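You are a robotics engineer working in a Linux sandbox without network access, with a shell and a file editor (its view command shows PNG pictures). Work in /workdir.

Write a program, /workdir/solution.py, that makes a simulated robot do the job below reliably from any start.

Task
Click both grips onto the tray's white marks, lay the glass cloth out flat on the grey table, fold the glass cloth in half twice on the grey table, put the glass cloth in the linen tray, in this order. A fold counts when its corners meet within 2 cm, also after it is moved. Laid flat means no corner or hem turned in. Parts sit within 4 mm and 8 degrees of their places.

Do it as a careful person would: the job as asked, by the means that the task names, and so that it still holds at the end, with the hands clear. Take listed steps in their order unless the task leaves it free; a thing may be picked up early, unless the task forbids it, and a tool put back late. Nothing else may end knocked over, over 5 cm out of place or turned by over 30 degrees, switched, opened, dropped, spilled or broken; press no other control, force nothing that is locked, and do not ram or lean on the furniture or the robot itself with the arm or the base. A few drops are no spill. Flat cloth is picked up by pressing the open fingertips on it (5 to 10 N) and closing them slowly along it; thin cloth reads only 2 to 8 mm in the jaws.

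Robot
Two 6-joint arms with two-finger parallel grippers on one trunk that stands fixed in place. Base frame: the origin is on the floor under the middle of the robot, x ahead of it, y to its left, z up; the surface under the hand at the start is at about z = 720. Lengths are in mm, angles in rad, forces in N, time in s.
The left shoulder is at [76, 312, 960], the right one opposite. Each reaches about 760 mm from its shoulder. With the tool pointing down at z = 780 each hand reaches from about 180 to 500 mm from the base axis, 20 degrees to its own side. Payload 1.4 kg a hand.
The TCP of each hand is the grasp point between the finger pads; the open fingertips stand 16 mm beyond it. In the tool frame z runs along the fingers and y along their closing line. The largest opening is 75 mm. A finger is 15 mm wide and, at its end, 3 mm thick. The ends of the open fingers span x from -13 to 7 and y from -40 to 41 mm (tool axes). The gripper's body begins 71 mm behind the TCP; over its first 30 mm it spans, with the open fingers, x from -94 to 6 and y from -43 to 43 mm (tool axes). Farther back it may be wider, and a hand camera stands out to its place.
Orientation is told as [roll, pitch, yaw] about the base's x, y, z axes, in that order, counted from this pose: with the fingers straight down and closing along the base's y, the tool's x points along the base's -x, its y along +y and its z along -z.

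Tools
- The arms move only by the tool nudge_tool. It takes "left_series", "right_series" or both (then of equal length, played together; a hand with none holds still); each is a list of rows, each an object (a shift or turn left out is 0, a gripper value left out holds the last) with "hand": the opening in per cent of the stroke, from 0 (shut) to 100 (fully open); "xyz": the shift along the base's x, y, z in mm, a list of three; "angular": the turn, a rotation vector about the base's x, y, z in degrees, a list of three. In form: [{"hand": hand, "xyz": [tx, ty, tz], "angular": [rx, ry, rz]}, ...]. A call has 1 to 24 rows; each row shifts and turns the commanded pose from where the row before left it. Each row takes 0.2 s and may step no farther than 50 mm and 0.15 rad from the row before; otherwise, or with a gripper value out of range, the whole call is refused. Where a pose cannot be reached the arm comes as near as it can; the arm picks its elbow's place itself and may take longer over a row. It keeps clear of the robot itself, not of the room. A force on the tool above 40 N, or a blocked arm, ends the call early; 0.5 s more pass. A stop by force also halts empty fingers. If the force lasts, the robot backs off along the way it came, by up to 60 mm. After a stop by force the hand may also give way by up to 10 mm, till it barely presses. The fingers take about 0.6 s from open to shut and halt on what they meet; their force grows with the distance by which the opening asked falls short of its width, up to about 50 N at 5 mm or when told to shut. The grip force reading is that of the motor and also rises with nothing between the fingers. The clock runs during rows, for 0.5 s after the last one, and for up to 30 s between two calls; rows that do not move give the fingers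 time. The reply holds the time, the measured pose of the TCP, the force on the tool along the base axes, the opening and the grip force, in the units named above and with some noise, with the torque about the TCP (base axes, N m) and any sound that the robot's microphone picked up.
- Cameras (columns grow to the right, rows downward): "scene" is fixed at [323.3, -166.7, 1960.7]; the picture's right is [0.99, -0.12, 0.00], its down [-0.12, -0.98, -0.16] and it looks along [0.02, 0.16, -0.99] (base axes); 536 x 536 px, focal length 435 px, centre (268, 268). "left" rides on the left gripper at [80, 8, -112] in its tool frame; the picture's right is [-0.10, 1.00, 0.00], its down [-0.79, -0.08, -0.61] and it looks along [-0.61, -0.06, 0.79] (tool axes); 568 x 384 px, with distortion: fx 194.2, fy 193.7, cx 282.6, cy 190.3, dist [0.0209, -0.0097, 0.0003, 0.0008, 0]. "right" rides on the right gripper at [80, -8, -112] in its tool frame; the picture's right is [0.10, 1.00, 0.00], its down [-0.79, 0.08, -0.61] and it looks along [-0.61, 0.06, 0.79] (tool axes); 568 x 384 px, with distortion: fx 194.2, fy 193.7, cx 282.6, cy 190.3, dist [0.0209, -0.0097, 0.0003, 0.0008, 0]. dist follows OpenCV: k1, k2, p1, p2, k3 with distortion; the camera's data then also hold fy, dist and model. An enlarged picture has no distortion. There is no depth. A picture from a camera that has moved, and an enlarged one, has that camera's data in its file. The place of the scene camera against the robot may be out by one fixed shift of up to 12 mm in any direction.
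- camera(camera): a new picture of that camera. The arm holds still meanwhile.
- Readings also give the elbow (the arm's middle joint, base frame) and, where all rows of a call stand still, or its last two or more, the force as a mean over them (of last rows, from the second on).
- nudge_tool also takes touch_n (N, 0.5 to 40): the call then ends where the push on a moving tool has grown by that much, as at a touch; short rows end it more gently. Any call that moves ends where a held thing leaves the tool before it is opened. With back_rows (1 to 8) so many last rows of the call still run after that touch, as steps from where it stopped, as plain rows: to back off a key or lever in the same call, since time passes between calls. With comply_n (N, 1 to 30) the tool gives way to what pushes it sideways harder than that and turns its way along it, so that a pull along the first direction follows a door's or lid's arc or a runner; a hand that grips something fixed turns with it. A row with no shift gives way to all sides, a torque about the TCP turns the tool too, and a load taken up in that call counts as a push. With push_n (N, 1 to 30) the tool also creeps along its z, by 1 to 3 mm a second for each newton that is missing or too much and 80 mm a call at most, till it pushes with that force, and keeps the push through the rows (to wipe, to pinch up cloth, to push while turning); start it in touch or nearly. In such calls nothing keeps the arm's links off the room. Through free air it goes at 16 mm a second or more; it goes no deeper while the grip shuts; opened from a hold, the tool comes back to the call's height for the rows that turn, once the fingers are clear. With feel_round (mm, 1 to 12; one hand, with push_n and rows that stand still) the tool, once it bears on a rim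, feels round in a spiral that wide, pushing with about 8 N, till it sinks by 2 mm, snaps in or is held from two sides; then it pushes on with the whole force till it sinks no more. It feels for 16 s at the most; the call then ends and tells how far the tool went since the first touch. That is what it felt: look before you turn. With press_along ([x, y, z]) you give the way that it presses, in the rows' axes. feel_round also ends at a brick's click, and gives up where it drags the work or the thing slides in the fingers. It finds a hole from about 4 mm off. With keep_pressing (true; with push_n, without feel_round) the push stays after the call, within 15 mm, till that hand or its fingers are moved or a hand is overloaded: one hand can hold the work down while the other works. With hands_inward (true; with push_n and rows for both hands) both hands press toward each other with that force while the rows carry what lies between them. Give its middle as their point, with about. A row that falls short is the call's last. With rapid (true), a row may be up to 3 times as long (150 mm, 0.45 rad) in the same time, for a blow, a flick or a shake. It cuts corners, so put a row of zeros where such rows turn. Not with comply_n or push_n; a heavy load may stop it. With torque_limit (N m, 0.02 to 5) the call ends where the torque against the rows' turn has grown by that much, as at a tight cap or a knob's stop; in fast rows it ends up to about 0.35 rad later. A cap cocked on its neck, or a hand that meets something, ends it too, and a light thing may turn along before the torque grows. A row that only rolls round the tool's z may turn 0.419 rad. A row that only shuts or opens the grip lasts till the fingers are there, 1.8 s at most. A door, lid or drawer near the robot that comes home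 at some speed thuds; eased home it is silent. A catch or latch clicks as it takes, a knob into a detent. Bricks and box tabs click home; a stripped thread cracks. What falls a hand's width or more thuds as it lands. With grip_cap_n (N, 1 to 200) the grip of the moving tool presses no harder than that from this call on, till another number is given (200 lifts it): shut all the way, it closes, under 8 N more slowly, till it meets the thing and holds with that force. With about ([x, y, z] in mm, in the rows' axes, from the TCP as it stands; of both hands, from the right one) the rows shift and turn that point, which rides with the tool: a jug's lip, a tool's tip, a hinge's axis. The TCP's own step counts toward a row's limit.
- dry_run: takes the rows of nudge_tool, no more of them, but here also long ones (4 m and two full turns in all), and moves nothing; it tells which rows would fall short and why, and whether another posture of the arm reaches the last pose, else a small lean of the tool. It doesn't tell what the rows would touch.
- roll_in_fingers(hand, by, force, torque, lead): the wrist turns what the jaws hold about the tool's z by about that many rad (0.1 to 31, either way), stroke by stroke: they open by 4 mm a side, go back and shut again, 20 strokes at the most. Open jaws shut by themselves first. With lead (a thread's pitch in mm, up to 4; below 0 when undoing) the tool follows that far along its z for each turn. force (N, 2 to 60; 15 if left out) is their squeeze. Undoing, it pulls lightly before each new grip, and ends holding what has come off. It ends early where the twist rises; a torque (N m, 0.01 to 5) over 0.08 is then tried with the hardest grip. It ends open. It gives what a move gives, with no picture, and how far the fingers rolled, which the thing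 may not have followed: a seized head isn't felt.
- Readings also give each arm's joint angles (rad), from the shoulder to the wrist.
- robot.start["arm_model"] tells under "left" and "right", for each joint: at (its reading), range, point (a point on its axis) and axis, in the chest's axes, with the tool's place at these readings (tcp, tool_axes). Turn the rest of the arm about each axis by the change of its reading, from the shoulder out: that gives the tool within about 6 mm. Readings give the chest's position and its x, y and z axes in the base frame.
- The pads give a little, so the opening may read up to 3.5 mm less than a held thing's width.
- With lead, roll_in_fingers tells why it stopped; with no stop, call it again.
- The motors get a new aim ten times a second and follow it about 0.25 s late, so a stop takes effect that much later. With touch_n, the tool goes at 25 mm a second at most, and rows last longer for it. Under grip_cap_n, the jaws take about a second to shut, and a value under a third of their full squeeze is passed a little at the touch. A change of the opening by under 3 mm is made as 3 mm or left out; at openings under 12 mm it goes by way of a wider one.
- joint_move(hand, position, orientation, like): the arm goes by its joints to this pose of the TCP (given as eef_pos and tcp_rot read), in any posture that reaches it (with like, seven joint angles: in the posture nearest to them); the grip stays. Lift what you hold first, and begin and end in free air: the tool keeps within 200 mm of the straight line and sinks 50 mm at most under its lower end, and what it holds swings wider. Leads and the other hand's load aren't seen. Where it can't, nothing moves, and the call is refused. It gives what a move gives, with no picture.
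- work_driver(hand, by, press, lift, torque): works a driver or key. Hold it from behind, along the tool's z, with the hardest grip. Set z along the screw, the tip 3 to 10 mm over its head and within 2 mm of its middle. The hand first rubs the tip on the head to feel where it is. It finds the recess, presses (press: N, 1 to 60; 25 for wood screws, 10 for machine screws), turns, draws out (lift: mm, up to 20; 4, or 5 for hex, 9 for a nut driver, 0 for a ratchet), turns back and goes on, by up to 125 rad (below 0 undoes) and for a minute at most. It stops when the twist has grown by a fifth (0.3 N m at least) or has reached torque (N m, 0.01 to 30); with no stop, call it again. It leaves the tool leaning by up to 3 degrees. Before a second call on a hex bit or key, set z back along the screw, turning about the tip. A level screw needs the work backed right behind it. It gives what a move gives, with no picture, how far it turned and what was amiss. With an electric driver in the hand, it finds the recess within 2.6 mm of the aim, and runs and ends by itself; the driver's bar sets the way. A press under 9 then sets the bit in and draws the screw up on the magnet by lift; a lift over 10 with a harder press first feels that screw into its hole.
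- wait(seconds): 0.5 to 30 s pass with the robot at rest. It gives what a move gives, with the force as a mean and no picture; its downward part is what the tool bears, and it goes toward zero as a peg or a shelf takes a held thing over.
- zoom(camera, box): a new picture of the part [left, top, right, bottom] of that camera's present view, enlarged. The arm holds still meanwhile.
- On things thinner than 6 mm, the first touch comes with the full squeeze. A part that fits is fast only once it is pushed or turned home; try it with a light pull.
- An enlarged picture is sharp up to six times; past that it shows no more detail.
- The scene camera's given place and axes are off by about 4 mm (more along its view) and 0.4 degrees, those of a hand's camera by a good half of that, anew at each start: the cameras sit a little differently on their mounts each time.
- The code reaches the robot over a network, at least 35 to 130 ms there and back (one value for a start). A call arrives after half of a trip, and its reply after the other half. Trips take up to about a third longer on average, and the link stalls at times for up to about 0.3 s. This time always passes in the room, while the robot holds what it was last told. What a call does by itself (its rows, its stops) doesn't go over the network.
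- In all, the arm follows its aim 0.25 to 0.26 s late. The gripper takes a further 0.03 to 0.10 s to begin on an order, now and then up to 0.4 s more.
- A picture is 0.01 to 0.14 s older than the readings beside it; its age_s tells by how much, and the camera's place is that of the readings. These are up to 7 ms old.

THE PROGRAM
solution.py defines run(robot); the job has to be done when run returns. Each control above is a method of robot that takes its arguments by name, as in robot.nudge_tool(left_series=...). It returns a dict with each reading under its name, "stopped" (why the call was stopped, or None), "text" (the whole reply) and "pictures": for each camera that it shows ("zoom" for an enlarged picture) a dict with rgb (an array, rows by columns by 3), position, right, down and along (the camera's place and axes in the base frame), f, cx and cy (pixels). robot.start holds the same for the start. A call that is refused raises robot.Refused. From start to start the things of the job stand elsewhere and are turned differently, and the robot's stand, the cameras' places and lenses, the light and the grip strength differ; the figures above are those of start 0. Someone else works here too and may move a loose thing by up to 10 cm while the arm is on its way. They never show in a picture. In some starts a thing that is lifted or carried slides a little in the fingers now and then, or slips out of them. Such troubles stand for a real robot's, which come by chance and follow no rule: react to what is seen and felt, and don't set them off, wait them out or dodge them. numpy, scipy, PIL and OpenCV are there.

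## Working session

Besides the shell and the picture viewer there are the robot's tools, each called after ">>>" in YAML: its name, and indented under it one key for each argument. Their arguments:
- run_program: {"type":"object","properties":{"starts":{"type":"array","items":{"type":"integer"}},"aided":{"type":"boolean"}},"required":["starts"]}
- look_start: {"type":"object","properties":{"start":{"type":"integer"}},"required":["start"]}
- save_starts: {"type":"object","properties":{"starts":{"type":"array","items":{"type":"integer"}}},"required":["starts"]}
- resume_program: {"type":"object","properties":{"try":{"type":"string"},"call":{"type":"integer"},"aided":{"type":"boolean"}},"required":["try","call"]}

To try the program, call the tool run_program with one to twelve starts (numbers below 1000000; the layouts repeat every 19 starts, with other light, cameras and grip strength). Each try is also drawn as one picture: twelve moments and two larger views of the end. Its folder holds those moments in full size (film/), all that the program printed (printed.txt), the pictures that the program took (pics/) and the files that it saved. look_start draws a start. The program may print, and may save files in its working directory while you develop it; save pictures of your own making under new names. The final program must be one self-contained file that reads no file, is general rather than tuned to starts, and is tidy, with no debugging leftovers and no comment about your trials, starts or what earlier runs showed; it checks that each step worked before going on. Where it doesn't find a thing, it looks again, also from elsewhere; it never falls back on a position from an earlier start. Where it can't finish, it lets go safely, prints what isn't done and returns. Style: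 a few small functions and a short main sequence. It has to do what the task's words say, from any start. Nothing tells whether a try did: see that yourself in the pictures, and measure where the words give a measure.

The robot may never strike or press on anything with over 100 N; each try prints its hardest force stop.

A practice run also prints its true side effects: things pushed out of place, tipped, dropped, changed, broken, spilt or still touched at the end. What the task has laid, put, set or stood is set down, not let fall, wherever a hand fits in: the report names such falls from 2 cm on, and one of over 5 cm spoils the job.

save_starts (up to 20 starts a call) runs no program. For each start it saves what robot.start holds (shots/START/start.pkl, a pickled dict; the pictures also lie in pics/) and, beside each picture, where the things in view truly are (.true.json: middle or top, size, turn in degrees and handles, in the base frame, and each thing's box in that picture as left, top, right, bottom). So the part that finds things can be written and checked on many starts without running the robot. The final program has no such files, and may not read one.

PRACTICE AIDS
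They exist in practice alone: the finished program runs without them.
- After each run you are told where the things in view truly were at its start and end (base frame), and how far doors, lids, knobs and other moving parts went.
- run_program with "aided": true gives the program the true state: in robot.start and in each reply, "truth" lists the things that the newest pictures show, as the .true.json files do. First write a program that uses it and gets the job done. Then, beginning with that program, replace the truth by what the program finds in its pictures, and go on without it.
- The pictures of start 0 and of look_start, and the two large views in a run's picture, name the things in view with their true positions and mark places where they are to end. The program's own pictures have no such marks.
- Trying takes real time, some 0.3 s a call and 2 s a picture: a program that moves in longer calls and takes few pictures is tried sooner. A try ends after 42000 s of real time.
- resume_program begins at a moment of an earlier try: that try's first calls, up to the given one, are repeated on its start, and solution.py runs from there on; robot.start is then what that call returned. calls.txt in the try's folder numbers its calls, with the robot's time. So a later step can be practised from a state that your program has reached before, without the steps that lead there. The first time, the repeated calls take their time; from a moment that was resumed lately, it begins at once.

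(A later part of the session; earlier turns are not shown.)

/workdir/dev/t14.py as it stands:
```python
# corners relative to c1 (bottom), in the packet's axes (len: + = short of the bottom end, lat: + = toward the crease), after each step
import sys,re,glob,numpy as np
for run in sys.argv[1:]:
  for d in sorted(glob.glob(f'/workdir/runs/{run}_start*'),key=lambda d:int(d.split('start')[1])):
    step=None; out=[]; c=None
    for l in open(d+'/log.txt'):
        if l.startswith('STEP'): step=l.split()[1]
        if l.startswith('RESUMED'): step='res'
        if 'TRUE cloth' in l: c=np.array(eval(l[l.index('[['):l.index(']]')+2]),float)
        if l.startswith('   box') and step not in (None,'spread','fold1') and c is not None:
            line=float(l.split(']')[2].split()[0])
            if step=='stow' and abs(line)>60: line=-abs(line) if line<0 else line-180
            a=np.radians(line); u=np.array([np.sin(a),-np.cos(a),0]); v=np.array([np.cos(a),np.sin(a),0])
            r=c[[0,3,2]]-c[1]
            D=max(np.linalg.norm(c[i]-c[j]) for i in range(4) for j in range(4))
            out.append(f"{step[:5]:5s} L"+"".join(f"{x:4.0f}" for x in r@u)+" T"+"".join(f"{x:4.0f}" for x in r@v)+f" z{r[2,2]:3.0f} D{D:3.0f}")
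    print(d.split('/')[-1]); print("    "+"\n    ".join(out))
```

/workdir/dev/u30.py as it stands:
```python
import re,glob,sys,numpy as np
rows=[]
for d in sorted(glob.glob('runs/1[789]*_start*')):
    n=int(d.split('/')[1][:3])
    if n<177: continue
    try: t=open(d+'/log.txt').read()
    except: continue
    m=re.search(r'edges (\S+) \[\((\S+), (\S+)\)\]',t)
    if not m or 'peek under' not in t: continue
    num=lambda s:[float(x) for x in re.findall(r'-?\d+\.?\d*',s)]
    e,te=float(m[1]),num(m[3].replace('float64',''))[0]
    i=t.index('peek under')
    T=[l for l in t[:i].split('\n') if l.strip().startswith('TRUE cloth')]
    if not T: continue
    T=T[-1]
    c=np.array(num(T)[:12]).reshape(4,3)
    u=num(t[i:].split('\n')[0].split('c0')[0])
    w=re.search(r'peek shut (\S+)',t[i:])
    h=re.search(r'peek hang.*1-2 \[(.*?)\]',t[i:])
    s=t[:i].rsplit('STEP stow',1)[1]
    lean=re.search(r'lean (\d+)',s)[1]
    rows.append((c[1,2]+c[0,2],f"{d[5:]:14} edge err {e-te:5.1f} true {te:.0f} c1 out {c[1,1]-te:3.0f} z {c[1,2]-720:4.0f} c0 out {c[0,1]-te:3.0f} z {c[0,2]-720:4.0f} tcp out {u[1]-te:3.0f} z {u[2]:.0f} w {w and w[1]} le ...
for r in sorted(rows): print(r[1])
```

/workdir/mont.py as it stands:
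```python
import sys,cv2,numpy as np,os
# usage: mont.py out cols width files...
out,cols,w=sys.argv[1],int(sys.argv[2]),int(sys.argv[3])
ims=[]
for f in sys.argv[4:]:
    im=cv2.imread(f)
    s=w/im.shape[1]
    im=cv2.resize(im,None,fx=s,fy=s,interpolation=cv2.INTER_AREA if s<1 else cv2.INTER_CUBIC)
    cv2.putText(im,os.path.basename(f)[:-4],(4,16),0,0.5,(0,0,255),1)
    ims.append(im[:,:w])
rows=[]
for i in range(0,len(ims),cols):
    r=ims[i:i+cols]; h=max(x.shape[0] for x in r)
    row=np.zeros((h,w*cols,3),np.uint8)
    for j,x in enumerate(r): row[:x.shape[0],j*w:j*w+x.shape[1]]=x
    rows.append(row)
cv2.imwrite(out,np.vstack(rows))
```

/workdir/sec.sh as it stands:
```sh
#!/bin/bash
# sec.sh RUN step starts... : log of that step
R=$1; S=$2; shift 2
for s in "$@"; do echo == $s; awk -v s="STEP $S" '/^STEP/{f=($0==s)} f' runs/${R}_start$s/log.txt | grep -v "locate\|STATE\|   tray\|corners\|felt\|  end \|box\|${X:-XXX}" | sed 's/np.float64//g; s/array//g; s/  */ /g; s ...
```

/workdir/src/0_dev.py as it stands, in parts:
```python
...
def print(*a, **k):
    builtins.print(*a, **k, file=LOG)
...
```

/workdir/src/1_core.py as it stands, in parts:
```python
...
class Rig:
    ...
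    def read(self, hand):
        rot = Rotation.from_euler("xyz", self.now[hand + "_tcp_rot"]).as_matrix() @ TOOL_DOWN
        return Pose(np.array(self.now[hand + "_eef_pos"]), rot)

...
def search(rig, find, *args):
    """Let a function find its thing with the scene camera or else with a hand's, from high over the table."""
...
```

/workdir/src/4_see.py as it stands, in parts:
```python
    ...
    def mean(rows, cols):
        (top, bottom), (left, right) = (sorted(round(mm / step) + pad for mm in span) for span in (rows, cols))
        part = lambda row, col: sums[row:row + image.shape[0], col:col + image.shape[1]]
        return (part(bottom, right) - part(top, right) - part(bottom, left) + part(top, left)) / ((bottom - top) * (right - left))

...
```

```bash
cd /workdir && python3 dev/u30.py > /tmp/u30.txt; for r in 177 185 187 188 195 197 198; do python3 dev/t14.py $r; done > /tmp/t14.txt; python3 - <<'E'
import re
t=open('/tmp/t14.txt').read()
for l in open('/tmp/u30.txt'):
    n=l.split()[0]
    b=t.split(n+'\n')[1]
    b=re.split(r'\n(?=\d)',b)[0].split('\n')
    sl=[x for x in b if 'slide' in x][-1].strip()[6:]; st=[x for x in b if 'stow' in x][-1].strip()[6:]
    print(n.ljust(13),re.search(r'c1 out.*?tcp',l)[0][:-4],re.search(r'w \S+',l)[0],'|',sl,'|',st)
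E
```

```text
198_start169  c1 out  30 z  -17 c0 out  34 z  -20 w 3.8 | L  -4  -3  -7 T  -7 -13  -7 z  8 D 13 | L-225-221-222 T -38 -48 -43 z  0 D228
187_start128  c1 out  30 z  -17 c0 out  35 z  -18 w 3.9 | L  -5  -5  -5 T -11 -16 -11 z 12 D 17 | L  -1   6   8 T -12 -21 -19 z  3 D 22
197_start158  c1 out  30 z  -16 c0 out  35 z  -19 w 4.4 | L  -5  -3  -6 T  -6  -9  -5 z  7 D 10 | L  -1  -0   4 T  -1  -8  -9 z  4 D 11
195_start155  c1 out  29 z  -15 c0 out  34 z  -18 w 4.3 | L  -5  -4  -4 T  -6  -5  -1 z  4 D  9 | L  -5  -4  -0 T  -6  -7  -5 z  5 D  8
187_start137  c1 out  27 z  -15 c0 out  32 z  -17 w 4.9 | L  -5   0   0 T  -7   5  11 z 24 D 32 | L -36 -14  -7 T -81 -74 -70 z 16 D 89
195_start150  c1 out  28 z  -14 c0 out  32 z  -17 w 3.8 | L  -4  -5  -7 T  -5  -3   1 z  4 D 10 | L  -9 -15 -14 T  -3  -6  -2 z  4 D 16
185_start118  c1 out  31 z  -13 c0 out  30 z  -16 w 3.5 | L   0  -7  -4 T -15  -8  -4 z 10 D 18 | L  -1  -6   2 T -18 -15 -14 z  4 D 18
185_start119  c1 out  28 z  -14 c0 out  31 z  -14 w 4.8 | L  -3  -4  -4 T -11 -11  -5 z 16 D 17 | L   1  -0   4 T -12 -14 -10 z 14 D 18
188_start146  c1 out  28 z  -14 c0 out  30 z  -14 w 3.7 | L  -2  -4  -6 T -14 -15  -7 z  7 D 16 | L   0  -3  -4 T -12 -14  -7 z  4 D 15
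195_start149  c1 out  29 z  -13 c0 out  33 z  -15 w 4.5 | L  -4  -5  -4 T  -7  -4  -3 z  8 D 11 | L   0   1   4 T  -8  -7  -6 z  7 D 10
197_start163  c1 out  31 z  -13 c0 out  34 z  -14 w 3.6 | L  -3  -5  -4 T  -7  -3  -5 z 10 D 12 | L  -3  -7   4 T  -6  -9 -15 z  5 D 16
197_start147  c1 out  28 z  -10 c0 out  33 z  -13 w 4.0 | L  -5  -4  -3 T  -5  -2   0 z  5 D 10 | L  -2  -1   1 T  -5  -3   0 z  5 D  7
197_start522  c1 out  31 z  -11 c0 out  35 z  -12 w 4.0 | L  -4  -2  -3 T  -6  -3   9 z  8 D 18 | L  -2  -1   5 T  -5  -3   5 z 10 D 15
198_start147  c1 out  27 z  -10 c0 out  31 z  -13 w 4.3 | L  -4  -6  -6 T  -6   1   5 z  2 D 12 | L  -2  -2  -0 T  -4  -1   1 z  5 D  7
198_start171  c1 out  28 z  -10 c0 out  33 z  -12 w 5.1 | L  -5  -6  -7 T  -7  -3   3 z  0 D 10 | L  -3  -1   2 T  -9 -10  -7 z  5 D 10
195_start153  c1 out  31 z  -10 c0 out  31 z  -10 w 3.8 | L  -1  -4  -2 T -16 -16 -12 z  8 D 16 | L   1   2   7 T -13 -16 -16 z  6 D 18
185_start104  c1 out  28 z  -12 c0 out  29 z   -7 w 4.0 | L  -1  -6  -4 T -14  -5  -1 z  7 D 15 | L   3  -2   1 T -14  -9  -6 z  5 D 14
187_start133  c1 out  29 z   -9 c0 out  33 z  -10 w 3.9 | L  -4  -9 -11 T -10  -6   2 z  3 D 14 | L  -2  -4  -3 T  -9 -10  -6 z  9 D 11
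187_start138  c1 out  29 z   -9 c0 out  32 z  -10 w 4.0 | L  -3   5   5 T  -6   1   8 z 11 D 20 | L  -4   9  11 T  -6  -3   2 z  5 D 17
198_start174  c1 out  28 z   -9 c0 out  34 z  -10 w 4.0 | L  -6  -7  -6 T  -6  -1   5 z  4 D 12 | L  -5  -4  -2 T  -4  -2   1 z  5 D  7
198_start175  c1 out  26 z   -9 c0 out  31 z  -10 w 3.6 | L  -5  -6  -6 T  -6  -1   2 z  7 D 11 | L   0   1   6 T  -5  -4  -3 z  9 D 11
188_start140  c1 out  24 z   -8 c0 out  28 z  -10 w 3.8 | L  -4 -12 -15 T -12  -3   1 z -1 D 17 | L  -3  -6  -4 T -12  -8  -6 z  6 D 12
185_start103  c1 out  27 z   -8 c0 out  32 z   -9 w 3.8 | L  -5  -3  -3 T  -4  -6   1 z 10 D 12 | L  -1   4   7 T  -6  -9  -5 z  6 D 10
185_start117  c1 out  26 z   -8 c0 out  29 z   -9 w 3.9 | L  -3  -6  -6 T -10  -9   0 z  3 D 11 | L  -7 -10  -9 T -12 -14  -8 z  5 D 17
195_start143  c1 out  28 z   -9 c0 out  28 z   -8 w 4.0 | L   0  -5  -4 T  -7  -7  -5 z  6 D  9 | L   2   0   8 T  -6  -9  -8 z  5 D 12
197_start159  c1 out  26 z   -9 c0 out  32 z   -8 w 3.2 | L  -6 -10 -10 T  -8   2   4 z  0 D 13 | L  -3  -8  -6 T  -9  -4  -3 z  4 D 10
198_start172  c1 out  30 z   -8 c0 out  35 z   -9 w 4.8 | L  -5 -11  -7 T  -5  -5  -3 z  3 D 12 | L  -4  -4   0 T  -4 -10  -8 z  5 D 11
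198_start173  c1 out  26 z   -8 c0 out  31 z   -9 w 4.8 | L  -5  -6  -7 T  -8  -1   3 z  4 D 12 | L  -1   0   3 T  -7  -4  -2 z  5 D  8
195_start154  c1 out  27 z   -8 c0 out  31 z   -8 w 4.6 | L  -4  -8  -7 T  -5   1   3 z  2 D  9 | L  -4  -6  -1 T  -4  -0  -1 z  4 D  6
197_start157  c1 out  28 z   -7 c0 out  33 z   -9 w 4.0 | L  -5  -3  -1 T  -7  -7  -2 z  7 D 11 | L  -2  -0   6 T  -7 -10  -8 z  4 D 11
198_start168  c1 out  26 z   -8 c0 out  31 z   -8 w 4.0 | L  -5 -10 -12 T  -7  -5  -1 z  1 D 12 | L  -1  -5  -0 T  -6  -9  -4 z  5 D 10
177_start109  c1 out  24 z   -7 c0 out  30 z   -8 w 3.7 | L  -6 -11 -12 T -10  -5   2 z  0 D 13 | L  -5  -6  -1 T -10  -9  -5 z  5 D 11
185_start115  c1 out  27 z   -7 c0 out  32 z   -8 w 3.9 | L  -5 -14 -10 T  -7   2   7 z  6 D 16 | L  -3  -4   2 T  -8  -4   0 z  7 D 11
187_start136  c1 out  30 z   -7 c0 out  33 z   -8 w 3.9 | L  -3  -6  -5 T -15  -8  -4 z  5 D 15 | L  -1   0   4 T -16 -14 -11 z  4 D 16
195_start152  c1 out  25 z   -7 c0 out  29 z   -8 w 4.1 | L  -4  -7  -9 T  -7  -3   3 z  2 D 12 | L  -1  -1   4 T  -8  -9  -8 z  4 D 10
197_start162  c1 out  27 z   -7 c0 out  32 z   -8 w 4.0 | L  -5  -5  -4 T  -9 -11  -7 z  4 D 12 | L   1   3   6 T  -8 -13 -10 z  3 D 14
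197_start164  c1 out  26 z   -7 c0 out  30 z   -8 w 3.9 | L  -4  -6  -7 T  -8  -7  -4 z  1 D  9 | L  -2  -1   2 T  -8 -13 -12 z  4 D 13
198_start156  c1 out  24 z   -7 c0 out  28 z   -8 w 3.8 | L  -4 -10 -11 T  -8  -4  -2 z  0 D 11 | L  -4  -4  -2 T  -8  -8  -6 z  5 D  9
185_start500  c1 out  24 z   -7 c0 out  27 z   -7 w 4.7 | L  -3  -9 -10 T  -8   0   4 z  2 D 14 | L  16  -1   2 T -13  -4  -4 z 13 D 25
188_start145  c1 out  26 z   -7 c0 out  30 z   -7 w 4.4 | L  -4  -9  -8 T -12  -7   1 z  3 D 14 | L   1  -3   2 T -12  -8  -7 z  5 D 12
195_start148  c1 out  23 z   -6 c0 out  29 z   -8 w 3.6 | L  -6 -12 -14 T  -7  -1   4 z -2 D 15 | L  -2  -6  -4 T  -7  -6  -2 z  4 D  9
198_start170  c1 out  27 z   -7 c0 out  30 z   -7 w 4.0 | L  -3  -6  -6 T -10  -4  -1 z 12 D 15 | L   1  -1   4 T  -8  -5  -2 z 11 D 12
177_start113  c1 out  22 z   -6 c0 out  27 z   -7 w 3.7 | L  -5 -13 -15 T  -8  -1   6 z -3 D 17 | L  -2  -5  -1 T  -6  -7  -2 z  6 D  9
188_start137  c1 out  26 z   -6 c0 out  30 z   -6 w 4.7 | L  -4 -12 -12 T  -7  -3   2 z  1 D 14 | L  -1  -4   1 T -10 -11  -9 z  5 D 12
197_start156  c1 out  26 z   -6 c0 out  29 z   -6 w 4.1 | L  -3  14  -1 T  -6  12 -11 z  5 D 28 | L  -1  48  18 T  -5  -1 -18 z  0 D 50
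177_start107  c1 out  24 z   -5 c0 out  28 z   -5 w 3.9 | L  -4  -9 -10 T  -8  -2   6 z  1 D 15 | L  -2  -2   1 T  -7  -5  -0 z  5 D  8
187_start135  c1 out  22 z   -4 c0 out  29 z   -5 w 3.9 | L  -7 -15 -15 T  -9   2  11 z  0 D 22 | L  -1  -5  -1 T  -8  -0   7 z  5 D 15
198_start166  c1 out  23 z   -4 c0 out  29 z   -5 w 4.8 | L  -6 -10 -11 T  -9  -6  -2 z -1 D 12 | L  -5  -4  -2 T -10 -10  -9 z  4 D 11
177_start105  c1 out  21 z   -4 c0 out  26 z   -4 w 4.5 | L  -5 -13 -16 T  -9  -1   6 z -1 D 19 | L   1  -7  -4 T -11  -5   1 z  5 D 14
185_start114  c1 out  22 z   -4 c0 out  28 z   -4 w 4.9 | L  -6 -12 -13 T  -8   0   8 z  1 D 17 | L  -1  -6  -4 T  -9  -5  -1 z  4 D  9
188_start128  c1 out  22 z   -4 c0 out  26 z   -4 w 3.7 | L  -4 -13 -13 T -12  -8  -1 z -1 D 16 | L  -2  -7  -2 T -13 -13  -7 z  4 D 15
185_start511  c1 out  24 z   -4 c0 out  27 z   -3 w 3.8 | L  -3 -11  -7 T  -5  -3  -5 z  6 D 12 | L  -3  -5  -1 T  -3 -10  -7 z  5 D 11
187_start134  c1 out  19 z   -3 c0 out  23 z   -4 w 3.8 | L  -4 -14 -13 T  -4   4   9 z -4 D 17 | L  -4  -7  -5 T   0   3   8 z  5 D 11
188_start142  c1 out  20 z   -3 c0 out  26 z   -4 w 4.1 | L  -6 -13 -15 T  -7   3  12 z  0 D 21 | L  -1  -2   1 T  -7  -1   4 z  5 D 12
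198_start167  c1 out  19 z   -3 c0 out  27 z   -4 w 4.0 | L  -8 -16 -18 T  -5   1   3 z  4 D 19 | L  -6 -10  -7 T  -4  -1   1 z  9 D 11
185_start116  c1 out  21 z   -3 c0 out  25 z   -3 w 4.7 | L  -4 -15 -16 T -10   1   8 z -3 D 22 | L   2  -9  -6 T -11  -1   3 z  5 D 16
188_start139  c1 out  23 z   -3 c0 out  24 z   -3 w 3.8 | L  -2 -10 -13 T -13  -9  -2 z  2 D 16 | L   3  -1  -0 T -13  -9  -7 z  6 D 13
195_start144  c1 out  23 z   -3 c0 out  28 z   -3 w 4.0 | L  -5  -9 -10 T  -6  -3   1 z  2 D 10 | L  -3  -3   0 T  -7  -7  -6 z  5 D  8
177_start110  c1 out  23 z   -3 c0 out  23 z   -2 w 4.0 | L  -1  -7  -6 T -13  -5  -1 z  4 D 14 | L   2  -0   4 T -14  -8  -5 z  4 D 14
177_start111  c1 out   3 z    1 c0 out  17 z   -6 w 4.8 | L -15 -30 -30 T -18 -15  -8 z -6 D 35 | L  -3 -18 -17 T -16 -16 -11 z  9 D 25
187_start132  c1 out  23 z   -3 c0 out  26 z   -2 w 3.9 | L  -3  -8  -7 T -11  -1   2 z  6 D 14 | L   0  -1   3 T -12  -5  -6 z  6 D 12
188_start384  c1 out  22 z   -3 c0 out  25 z   -2 w 4.1 | L  -3  -9 -11 T -11  -8  -1 z  1 D 13 | L  -3  -4  -4 T -12 -13  -8 z  5 D 14
195_start151  c1 out  20 z   -2 c0 out  26 z   -2 w 4.8 | L  -6 -14 -16 T  -7  -2   2 z  2 D 16 | L  -1  -2   1 T -10  -8  -7 z 10 D 12
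197_start165  c1 out  20 z   -2 c0 out  23 z   -1 w 3.9 | L  -3 -14 -13 T  -6   1   5 z  7 D 16 | L  -2  -3   2 T  -5  -2   1 z 10 D 11
188_start127  c1 out  21 z   -1 c0 out  21 z   -1 w 4.0 | L  -2  -7  -6 T -22 -12  -5 z  6 D 22 | L   2  -3   0 T -20  -9  -3 z  5 D 20
188_start141  c1 out  18 z   -1 c0 out  25 z   -1 w 3.8 | L  -7 -18 -21 T  -5  -1   6 z -4 D 22 | L  -2 -10  -9 T  -9 -10  -3 z  4 D 14
197_start160  c1 out  17 z   -1 c0 out  24 z   -1 w 3.8 | L  -8 -12 -16 T  -6  -1  -1 z  5 D 17 | L  -5  -6  -4 T  -6  -5  -5 z  9 D 11
185_start112  c1 out  18 z   -1 c0 out  24 z    0 w 4.8 | L  -6 -18 -20 T  -7   6  14 z -1 D 24 | L  -1 -13 -14 T  -8  -0   7 z  5 D 20
197_start161  c1 out  18 z   -1 c0 out  23 z    0 w 4.0 | L  -5 -14 -16 T  -8  -3   3 z  0 D 16 | L  -2  -2   0 T  -8  -6  -4 z  5 D  8
187_start129  c1 out  17 z    0 c0 out  22 z    0 w 3.6 | L  -5 -16 -17 T  -7   1   8 z -2 D 19 | L  -1  -7  -5 T  -8  -3   2 z  6 D 11
195_start147  c1 out  18 z   -1 c0 out  18 z    1 w 5.8 | L  -1 -10 -12 T  -9  22   3 z  2 D 32 | L  -0  -6   5 T  -9  22  -8 z  6 D 32
177_start106  c1 out  16 z    0 c0 out  22 z    1 w 4.0 | L  -6 -20 -19 T  -8   7   7 z  1 D 21 | L -44 -46 -45 T -65 -59 -60 z  7 D 79
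185_start506  c1 out  15 z    0 c0 out  20 z    1 w 3.8 | L  -6 -12 -13 T  -7   2   8 z  3 D 18 | L  -3  -5  -3 T  -8   0   5 z  5 D 13
187_start130  c1 out  19 z    0 c0 out  22 z    1 w 3.9 | L  -4 -10  -5 T -14  -5  -2 z  4 D 14 | L  -0  -1   3 T -13  -8  -6 z  7 D 13
188_start144  c1 out  20 z    0 c0 out  24 z    1 w 4.0 | L  -5  -8  -6 T  -9  -7  -1 z  4 D 11 | L  -1  -2   1 T  -9  -9  -5 z  6 D 10
177_start108  c1 out  15 z    0 c0 out  20 z    2 w 5.0 | L  -5 -17 -17 T  -9  -7   1 z  2 D 18 | L  -4 -11 -12 T  -6  -7  -1 z  4 D 13
188_start143  c1 out   4 z    1 c0 out   6 z    2 w 3.3 | L  -4  -9  -7 T  -7 -11  -6 z  5 D 15 | L  -2 -19 -19 T  -8 -10  -3 z  2 D 22
195_start127  c1 out  15 z    1 c0 out  20 z    2 w 4.0 | L  -5 -15 -14 T  -7  -3  -1 z  3 D 16 | L  -5 -10 -11 T  -6  -1   3 z  7 D 14
187_start131  c1 out   6 z    1 c0 out  12 z    3 w 5.0 | L  -7  -9 -13 T  -5 -12  -2 z  6 D 15 | L -14 -13 -13 T  -3 -16  -8 z  3 D 21
```

```bash
cd /workdir && cat > dev/u31.py <<'E'
import re,glob,sys,numpy as np
num=lambda s:[float(x) for x in re.findall(r'-?\d+\.?\d*',s.replace('float64',''))]
rows=[]
for d in sorted(glob.glob('runs/19[5-9]*_start*')+glob.glob('runs/2??_start*')):
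    try: t=open(d+'/log.txt').read()
    except: continue
    m=re.search(r'edges (\S+) \[\((\S+), (\S+)\)\]',t)
    if not m or 'peek under' not in t: continue
    e,te=float(m[1]),num(m[3])[0]
    i=t.index('peek under')
    c=np.array(num([l for l in t[:i].split('\n') if l.strip().startswith('TRUE cloth')][-1])[:12]).reshape(4,3)
    box=lambda k:num([l for l in t[:t.index(k)].split('\n') if l.strip().startswith('box')][-1])
    b,s,a=box('STEP slide'),box('STEP fold2'),box('STEP stow')
    rows.append((np.hypot(c[1,1]-te,c[1,2]-721),max(b[2:4]),max(s[2:4]),a[1]+max(a[2:4])/2-e,a[1]-max(a[2:4])/2-e,te,d))
for r in sorted(rows): print(np.round(r[:-1],1),r[-1])
R=np.array([r[:-1] for r in rows])
for cols in ([1],[1,2],[3],[4],[1,2,4],[1,2,3,4],[1,2,3,4,5]):
    A=np.c_[R[:,cols]-R[:,cols].mean(0),np.ones(len(R))]
    k=np.linalg.lstsq(A,R[:,0],rcond=None)[0]
    print(cols,k.round(2),(R[:,0]-A@k).std().round(2),R[:,0].std().round(2))
print(R.mean(0))
E
python3 dev/u31.py; grep -n "box" runs/198_start169/log.txt | tail -4
```

```text
[  15.   722.   722.   267.5 -454.5  514. ] runs/195_start127
[  17.1  722.   722.   268.2 -453.8  414. ] runs/197_start160
[  18.1  722.   722.   269.3 -452.7  364. ] runs/197_start161
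[  18.1  722.   722.   269.6 -452.4  414. ] runs/195_start147
[  19.4  722.   722.   269.1 -452.9  414. ] runs/198_start167
[  20.2  722.   722.   267.4 -454.6  514. ] runs/197_start165
[  20.2  722.   722.   269.2 -452.8  414. ] runs/195_start151
[  23.3  722.   722.   267.7 -454.3  464. ] runs/195_start144
[  23.5  722.   722.   268.7 -453.3  414. ] runs/198_start166
[  24.   722.   722.   268.5 -453.5  414. ] runs/195_start148
[  25.3  722.   722.   267.9 -454.1  414. ] runs/198_start156
[  26.2  722.   722.   267.1 -454.9  414. ] runs/195_start152
[  26.9  722.   722.   266.1 -455.9  414. ] runs/197_start156
[  27.2  722.   722.   267.  -455.   414. ] runs/197_start164
[  27.5  722.   722.   266.7 -455.3  464. ] runs/198_start173
[  27.5  722.   722.   267.9 -454.1  514. ] runs/198_start168
[  27.9  722.   722.   266.7 -455.3  414. ] runs/198_start175
[  27.9  722.   722.   268.8 -453.2  464. ] runs/197_start159
[  28.2  722.   722.   266.4 -455.6  514. ] runs/197_start162
[  28.2  722.   722.   267.2 -454.8  414. ] runs/198_start170
[  28.5  722.   722.   268.3 -453.7  464. ] runs/195_start154
[  29.1  722.   722.   266.6 -455.4  414. ] runs/197_start157
[  29.2  722.   722.   266.2 -455.8  414. ] runs/198_start147
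[  29.7  722.   722.   267.8 -454.2  464. ] runs/198_start174
[  29.7  722.   722.   268.4 -453.6  514. ] runs/195_start143
[  30.1  722.   722.   266.  -456.   414. ] runs/197_start147
[  30.1  722.   722.   268.4 -453.6  414. ] runs/198_start171
[  31.3  722.   722.   268.6 -453.4  414. ] runs/198_start172
[  31.8  722.   722.   266.8 -455.2  514. ] runs/195_start150
[  32.2  722.   722.   265.9 -456.1  514. ] runs/195_start149
[  32.9  722.   722.   265.5 -456.5  414. ] runs/195_start153
[  33.1  722.   722.   266.6 -455.4  464. ] runs/195_start155
[  33.2  722.   722.   266.6 -455.4  364. ] runs/197_start522
[  34.   722.   722.   267.1 -454.9  464. ] runs/197_start163
[  34.5  722.   722.   266.8 -455.2  514. ] runs/197_start158
[  35.  722.  722.  267. -455.  514.] runs/198_start169
[1] [ 0.   27.12] 5.23 5.23
[1, 2] [ 0.    0.   27.12] 5.23 5.23
[3] [-2.87 27.12] 4.25 5.23
[4] [-2.87 27.12] 4.25 5.23
[1, 2, 4] [ 0.   -0.   -2.87 27.12] 4.25 5.23
[1, 2, 3, 4] [ 0.00000000e+00  3.37063553e+09 -3.11125587e+13  3.11125587e+13
  2.71700000e+01] 4.18 5.23
[1, 2, 3, 4, 5] [ 0.000e+00 -0.000e+00 -1.390e+00 -1.390e+00  1.000e-02  2.712e+01] 4.21 5.23
[  27.11825361  722.          722.          267.49077837 -454.50922163
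  445.94444444]
173:   box [432.6  62.9 722. ] [252.9 169.5] 0.6 folds 2 edge 521.9685234666033
186:   box [432.5  62.2 722. ] [250.6 169. ] 2.4 folds 3 edge 521.9685234666033
206:   box [349.5 428.  722. ] [240. 169.] 0.0 folds 3 edge 521.9685234666033
235:   box [619.4 377.7 722. ] [282.6 152.6] 88.0 folds 3 edge 521.9685234666033
```

```bash
cd /workdir && sed -i 's/\[2:4\]/[3:5]/g' dev/u31.py && python3 dev/u31.py
```

```text
[  15.   249.4  496.3   30.  -216.9  514. ] runs/195_start127
[  17.1  250.   498.    29.8 -215.5  414. ] runs/197_start160
[  18.1  248.8  496.2   31.3 -214.7  364. ] runs/197_start161
[  18.1  251.6  498.9   33.3 -216.1  414. ] runs/195_start147
[  19.4  248.3  496.4   30.9 -214.7  414. ] runs/198_start167
[  20.2  246.3  493.7   28.6 -215.8  514. ] runs/197_start165
[  20.2  249.5  499.    30.7 -214.3  414. ] runs/195_start151
[  23.3  247.6  497.3   29.2 -215.8  464. ] runs/195_start144
[  23.5  249.9  499.2   31.  -215.6  414. ] runs/198_start166
[  24.   249.   498.6   30.  -215.   414. ] runs/195_start148
[  25.3  250.5  496.4   28.4 -214.5  414. ] runs/198_start156
[  26.2  246.1  494.4   26.6 -214.4  414. ] runs/195_start152
[  26.9  248.   496.1   29.5 -219.3  414. ] runs/197_start156
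[  27.2  249.3  500.    28.4 -216.3  414. ] runs/197_start164
[  27.5  250.7  492.7   28.9 -215.   514. ] runs/198_start168
[  27.5  253.   496.6   28.2 -216.9  464. ] runs/198_start173
[  27.9  249.7  497.1   27.7 -216.3  414. ] runs/198_start175
[  27.9  252.   499.4   29.5 -213.9  464. ] runs/197_start159
[  28.2  248.   495.6   27.8 -215.5  414. ] runs/198_start170
[  28.2  248.8  497.3   27.3 -216.4  514. ] runs/197_start162
[  28.5  249.2  496.    28.9 -214.4  464. ] runs/195_start154
[  29.1  247.9  500.5   26.  -214.9  414. ] runs/197_start157
[  29.2  254.5  497.8   27.3 -217.   414. ] runs/198_start147
[  29.7  248.9  498.1   29.4 -214.6  514. ] runs/195_start143
[  29.7  253.   497.    28.6 -215.1  464. ] runs/198_start174
[  30.1  250.2  503.8   28.9 -214.1  414. ] runs/198_start171
[  30.1  253.4  497.1   27.4 -217.3  414. ] runs/197_start147
[  31.3  249.   497.    28.8 -213.5  414. ] runs/198_start172
[  31.8  254.   501.    26.8 -215.1  514. ] runs/195_start150
[  32.2  250.   498.3   26.  -216.2  514. ] runs/195_start149
[  32.9  246.3  499.9   27.8 -218.7  414. ] runs/195_start153
[  33.1  251.7  500.7   25.7 -214.6  464. ] runs/195_start155
[  33.2  248.1  498.3   27.  -215.9  364. ] runs/197_start522
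[  34.   249.5  498.6   27.7 -215.4  464. ] runs/197_start163
[  34.5  249.   501.3   26.9 -215.2  514. ] runs/197_start158
[  35.   250.6  499.4   26.  -214.   514. ] runs/198_start169
[1] [ 0.43 27.12] 5.15 5.23
[1, 2] [ 0.23  0.85 27.12] 4.83 5.23
[3] [-2.39 27.12] 3.36 5.23
[4] [ 0.15 27.12] 5.23 5.23
[1, 2, 4] [ 0.23  0.85 -0.05 27.12] 4.82 5.23
[1, 2, 3, 4] [ 0.2   0.56 -2.26  0.09 27.12] 3.06 5.23
[1, 2, 3, 4, 5] [ 0.2   0.56 -2.26  0.09  0.   27.12] 3.06 5.23
[  27.11825361  249.77222222  497.88888889   28.50744504 -215.52588829
  445.94444444]
```

```bash
cd /workdir && W=200 ./sec.sh 198 fold2 169 168 175 | grep -v holding | head -70; cat dev/u23.py; grep -n "def bear_down" -A42 src/5_cloth.py
```

```text
== 169
STEP fold2
 aside 11.999999999999982
 peek pressed [[455, -277, 737]] c0 [349 204 723] 0-3 [ -8 495 0] 1-2 [ -8 494 0] 0-1 [-7 5 2] 3-2 [-7 4 2]
 peek gathered [[455, -271, 738]] c0 [348 195 723] 0-3 [-14 495 0] 1-2 [-13 495 0] 0-1 [-8 4 2] 3-2 [-7 4 2]
 shut [([1.8, 0.8, 2.2])]
 peek pinched [4.2] [[454, -276, 756]] c0 [349 186 723] 0-3 [-16 494 2] 1-2 [-17 493 0] 0-1 [-8 4 2] 3-2 [-9 3 0]
 LOOSE 224 309
 rel [ 8.6 -81. 57. ]
 LOOSE 219 294
 rel [ -4.5 -42.6 68.2]
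 rel [ 0.9 -0.9 14.5]
 T [[349, 186, 722], [357, 182, 721], [349, 181, 726], [342, 185, 723]] 0.27 739.0  [ 9. 9.5 8.6 7.1 6.4 15.4] {}
 rolled 22.0
== 168
STEP fold2
 LOOSE 896 1112
 aside 6.00000000000001
 peek pressed [[443, -273, 737]] c0 [346 192 723] 0-3 [ -1 496 0] 1-2 [ 1 493 0] 0-1 [-7 5 2] 3-2 [-5 2 2]
 peek gathered [[443, -268, 738]] c0 [346 182 723] 0-3 [ -6 495 1] 1-2 [ -3 495 0] 0-1 [-7 4 2] 3-2 [-4 4 1]
 shut [([3.4, 3.5, 2.7])]
 peek pinched [4.3] [[443, -270, 756]] c0 [346 173 723] 0-3 [-14 492 -3] 1-2 [-13 490 -2] 0-1 [-7 4 2] 3-2 [-6 2 3]
 LOOSE 211 315
 LOOSE 112 220
 rel [ 22.5 -92. 70.7]
 rel [ 1.9 -41.3 59.5]
 LOOSE 203 239
 rel [ 6.3 -0.2 15.9]
 rel [-0.2 1. 15.3]
 T [[345, 175, 722], [353, 170, 721], [352, 117, 729], [346, 149, 754]] 0.25 754.0  [ 9.5 53.6 41. 41.2 58.8 39.7] {}
 rolled 82.0
== 175
STEP fold2
 aside -4.749999999999999
 peek pressed [[431, -357, 737]] c0 [343 117 722] 0-3 [ -2 495 -2] 1-2 [ -1 494 0] 0-1 [-6 5 1] 3-2 [-5 4 3]
 peek gathered [[432, -354, 738]] c0 [343 106 723] 0-3 [-10 495 -1] 1-2 [ -8 496 0] 0-1 [-6 3 2] 3-2 [-4 4 3]
 shut [([1.9, 2.6, 2.8])]
 peek pinched [4.8] [[428, -355, 755]] c0 [343 101 723] 0-3 [ -9 490 1] 1-2 [ -9 490 0] 0-1 [-6 3 2] 3-2 [-6 3 1]
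 rel [ -0.6 -68.3 74.7]
 rel [ 0.3 -38.9 55.6]
 rel [ 0.7 -0.5 13.5]
 T [[344, 102, 722], [349, 98, 721], [354, 99, 726], [348, 102, 724]] 0.27 739.0  [ 6.5 7.1 7. 4.5 11.2 5.1] {}
 rolled 7.0
import sys,glob,re,numpy as np,cv2
from scipy import ndimage
f=lambda s:[float(x) for x in re.findall(r'-?\d+\.?\d*',s)]
out=[]
for run in sys.argv[1:]:
  for d in sorted(glob.glob(f'runs/{run}_start*')):
    try: T=open(d+'/log.txt').read()
    except: continue
    if 'STEP fold2' not in T: continue
    S=T.split('STEP fold2')[-1].split('STEP ')[0]
    n=[int(x) for x in re.findall(r'locate#(\d+)',S)]
    try: ro=f([l for l in S.split('\n') if 'rolled' in l][0])[0]
    except: continue
    im=cv2.imread(f'{d}/d{n[1]+1:03d}_peek.png').astype(float)
    H,W=im.shape[:2]
    g=(im[...,1]-im[...,2])/(im[...,1]+im[...,2]+20)
    dark=(im.max(-1)<85)&(g<0.08)
    dark=ndimage.binary_opening(dark,iterations=1)
    lab,_=ndimage.label(dark); m=lab==lab[H-3,int(W*0.76)]
    r,c=np.nonzero(m); ty=r.min(); tx=int(c[r<=ty+2].mean())
    col=g[:,tx+34:tx+42].mean(1)<0.12; col2=g[:,tx-42:tx-34].mean(1)<0.12
    def bord(col):
        lab,k=ndimage.label(col); best=min(range(1,k+1),key=lambda i:abs(np.nonzero(lab==i)[0].min()-ty)); q=np.nonzero(lab==best)[0]; return np.array([q.min(),q.max()+1])
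    try: b=(bord(col)+bord(col2))/2
    except: b=np.array([0,1])
    pos=(ty-b[0])/30.5*14
    sh=f([l for l in S.split('\n') if 'shut' in l][0])
    tr=[l for l in S.split('\n') if 'TRUE cloth' in l]
    fin=f([l for l in T.split('\n') if 'TRUE cloth' in l][-1].split('13:')[1]) if tr else [0]
    pre=[l for l in T.split('STEP slide')[0].split('\n') if 'TRUE cloth' in l]
    c=np.array(f(pre[-1])[:12]).reshape(4,3) if pre else np.zeros((4,3))
    out.append((pos,d[5:],b[1]-b[0],sh[0],ro,max(fin),c[3,0]-c[0,0],c[2,0]-c[1,0]))
    cv2.imwrite(f'/tmp/p{d[5:8]}_{d[-3:]}.png',im[max(ty-70,0):ty+50,max(tx-180,0):tx+60].astype(np.uint8))
for o in sorted(out): print('%5.1f %s px %.0f drift %.1f rolled %3.0f max %.0f  T3 %3.0f T2 %3.0f'%o)
62:def bear_down(rig, goals, force, fingers=2):
63-    """Press the open fingertips down till they have found the table's height, and with two fingers its slope; gives their poses."""
64-    rig.settle({h: raised(goal, 8) for h, goal in goals.items()})
65-    rig.move({h: raised(goal, 1) for h, goal in goals.items()}, step=8)
66-    for _ in range(4):
67-        with suppress(Trouble):
68-            rig.press(goals, force)
69-        misses = [rig.rests_at(h, goal, fingers) for h, goal in goals.items()]
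70-        print("      felt", [(round(m[0], 1), round(np.degrees(m[1]), 2)) for m in misses], [rig.now[h + "_contact_force"][2] for h in goals], [rig.pose(h).pos - goal.pos for h, goal in goals.items()])  # DEV
71-        goals = {h: Pose(at(rig.pose(h).pos, goal.pos[2]), goal.rot) for h, goal in goals.items()}
72-        if all((fingers < 2 or abs(slope) < 0.008) and abs(height) < 2 for height, slope in misses):
73-            break
74-    return goals
75-
76-
77-def pinch(rig, goals, force=10, fingers=2):
78-    """Press the open fingertips on the cloth, gather a pleat, take it with the weight off and lift it a little; gives where."""
79-    goals = bear_down(rig, goals, 12, fingers)
80-    peek(rig, goals, "pressed")  # DEV
81-    narrow = max(max(rig.width(h) for h in goals) - 32, 13)
82-    for _ in range(6):
83-        with suppress(Trouble):  # a call may end as the cloth shifts under the fingers
84-            rig.press(goals, force)
85-            rig.jaws(list(goals), *np.arange(max(rig.width(h) for h in goals) - 7, narrow + 3, -7), narrow)
86-            break
87-    peek(rig, goals, "gathered")  # DEV
88-    with suppress(Trouble):
89-        rig.move({h: raised(goal, 1.5) for h, goal in goals.items()}, step=8)
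90-    for _ in range(3):
91-        with suppress(Trouble):
92-            rig.jaws(list(goals), 0)
93-            break
94-    print("      shut", [rig.pose(h).pos - goal.pos for h, goal in goals.items()])  # DEV
95-    with suppress(Trouble):
96-        rig.move({h: raised(goal, 22) for h, goal in goals.items()}, step=15)
97-    peek(rig, goals, f"pinched {[rig.width(h) for h in goals]}")  # DEV
98-    return goals
99-
100-
101-def check_hold(rig, hands, layers=1):
102-    if not all(1.8 * layers - 0.9 < rig.width(h) < 8 for h in hands):
103-        raise Trouble("the fingers do not hold the cloth")
104-
```

```bash
cd /workdir && for s in 174 167 168 156 166 172 173 170 147 171 175 169; do echo == $s; awk '/^STEP/{f=($0=="STEP fold2")} f' runs/198_start$s/log.txt | grep "felt\|aside" | sed 's/np.float64//g; s/array//g; s/  */ /g'; done; python3 mont.py m.png 4 320 $(for s in 174 167 168 156 166 172 173 170 147 171 175 169; do echo /tmp/p198_$s.png; done)
```

```text
== 174
 felt [((2.9), (0.43))] [14.5] [([ 1.6, 0.5, -0.3])]
 felt [((0.7), (0.31))] [16.5] [([ 0.9, 0.7, -0.1])]
 aside -0.49999999999999956
 felt [((0.6), (0.24))] [18.5] [([-0.8, 0.7, -0.1])]
== 167
 felt [((6.1), (0.37))] [13.2] [([ 1.4, 0.2, -0.6])]
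 felt [((1.1), (0.13))] [15.3] [([ 0.8, -0.2, -0.2])]
 aside 0.4999999999999831
 felt [((0.5), (0.51))] [15.4] [([-1.3, -0.6, -0.1])]
 felt [((0.1), (0.05))] [16.8] [([ 0. , -0.4, -0. ])]
== 168
 felt [((3.9), (0.62))] [14.1] [([-1.6, 1.3, -0.4])]
 felt [((0.9), (1.11))] [14.6] [([ 1. , 2.7, -0.2])]
 felt [((0.6), (0.32))] [17.0] [([ 0.5, 0.9, -0.1])]
 aside 6.00000000000001
 felt [((0.2), (0.12))] [16.1] [([ 0.1, -0.8, -0. ])]
== 156
 felt [((1.7), (0.25))] [15.0] [([-0.7, -1.1, -0.2])]
 aside -0.7499999999999982
 felt [((0.1), (0.12))] [15.4] [([-1.6, -0.4, -0. ])]
== 166
 felt [((2.4), (-0.04))] [12.9] [([-2.1, -0.2, -0.2])]
 felt [((0.4), (-0.05))] [14.2] [([ 0.2, -0.6, -0.1])]
 aside 3.750000000000024
 felt [((0.4), (0.23))] [16.6] [([ 0.1, -0.1, -0.1])]
== 172
 felt [((0.9), (0.53))] [17.0] [([-1.8, 1.2, -0.1])]
 felt [((0.2), (0.31))] [17.1] [([-0.3, 0.5, -0.1])]
 aside -0.5
 felt [((0.3), (0.18))] [17.3] [([-1.6, 0.4, -0.1])]
== 173
 felt [((1.8), (0.3))] [16.4] [([ 0.9, 0. , -0.2])]
 aside -1.2499999999999973
 felt [((0.2), (0.14))] [15.7] [([ 0.4, 0.1, -0. ])]
== 170
 felt [((2.0), (0.09))] [12.2] [([-0.1, -0.3, -0.2])]
 aside -4.999999999999993
 felt [((0.7), (0.12))] [14.4] [([ 0.5, -1.4, -0.2])]
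== 147
 felt [((0.2), (-0.35))] [15.8] [([-0.2, -1.3, 0. ])]
 aside -2.5000000000000204
 felt [((-0.2), (0.14))] [15.0] [([-1. , 0.3, 0. ])]
== 171
 felt [((-0.3), (1.03))] [13.0] [([-1.1, 1.1, -0.1])]
 felt [((-0.1), (0.56))] [14.6] [([-1. , -0.2, -0. ])]
 felt [((0.2), (0.25))] [14.4] [([-0. , 0.4, -0.1])]
 aside -0.9999999999999951
 felt [((0.4), (0.4))] [16.2] [([-0.6, 0.9, -0.1])]
== 175
 felt [((-0.0), (0.01))] [15.3] [([-0.6, -1.2, 0. ])]
 aside -4.749999999999999
 felt [((0.5), (0.09))] [17.4] [([-0.9, -1.2, -0.1])]
== 169
 felt [((4.8), (0.76))] [13.5] [([-3.5, 1.2, -0.5])]
 felt [((0.6), (0.4))] [14.5] [([ 0.2, 0.5, -0.1])]
 aside 11.999999999999982
 felt [((0.4), (0.21))] [16.4] [([ 0.6, -0.1, -0.1])]
```

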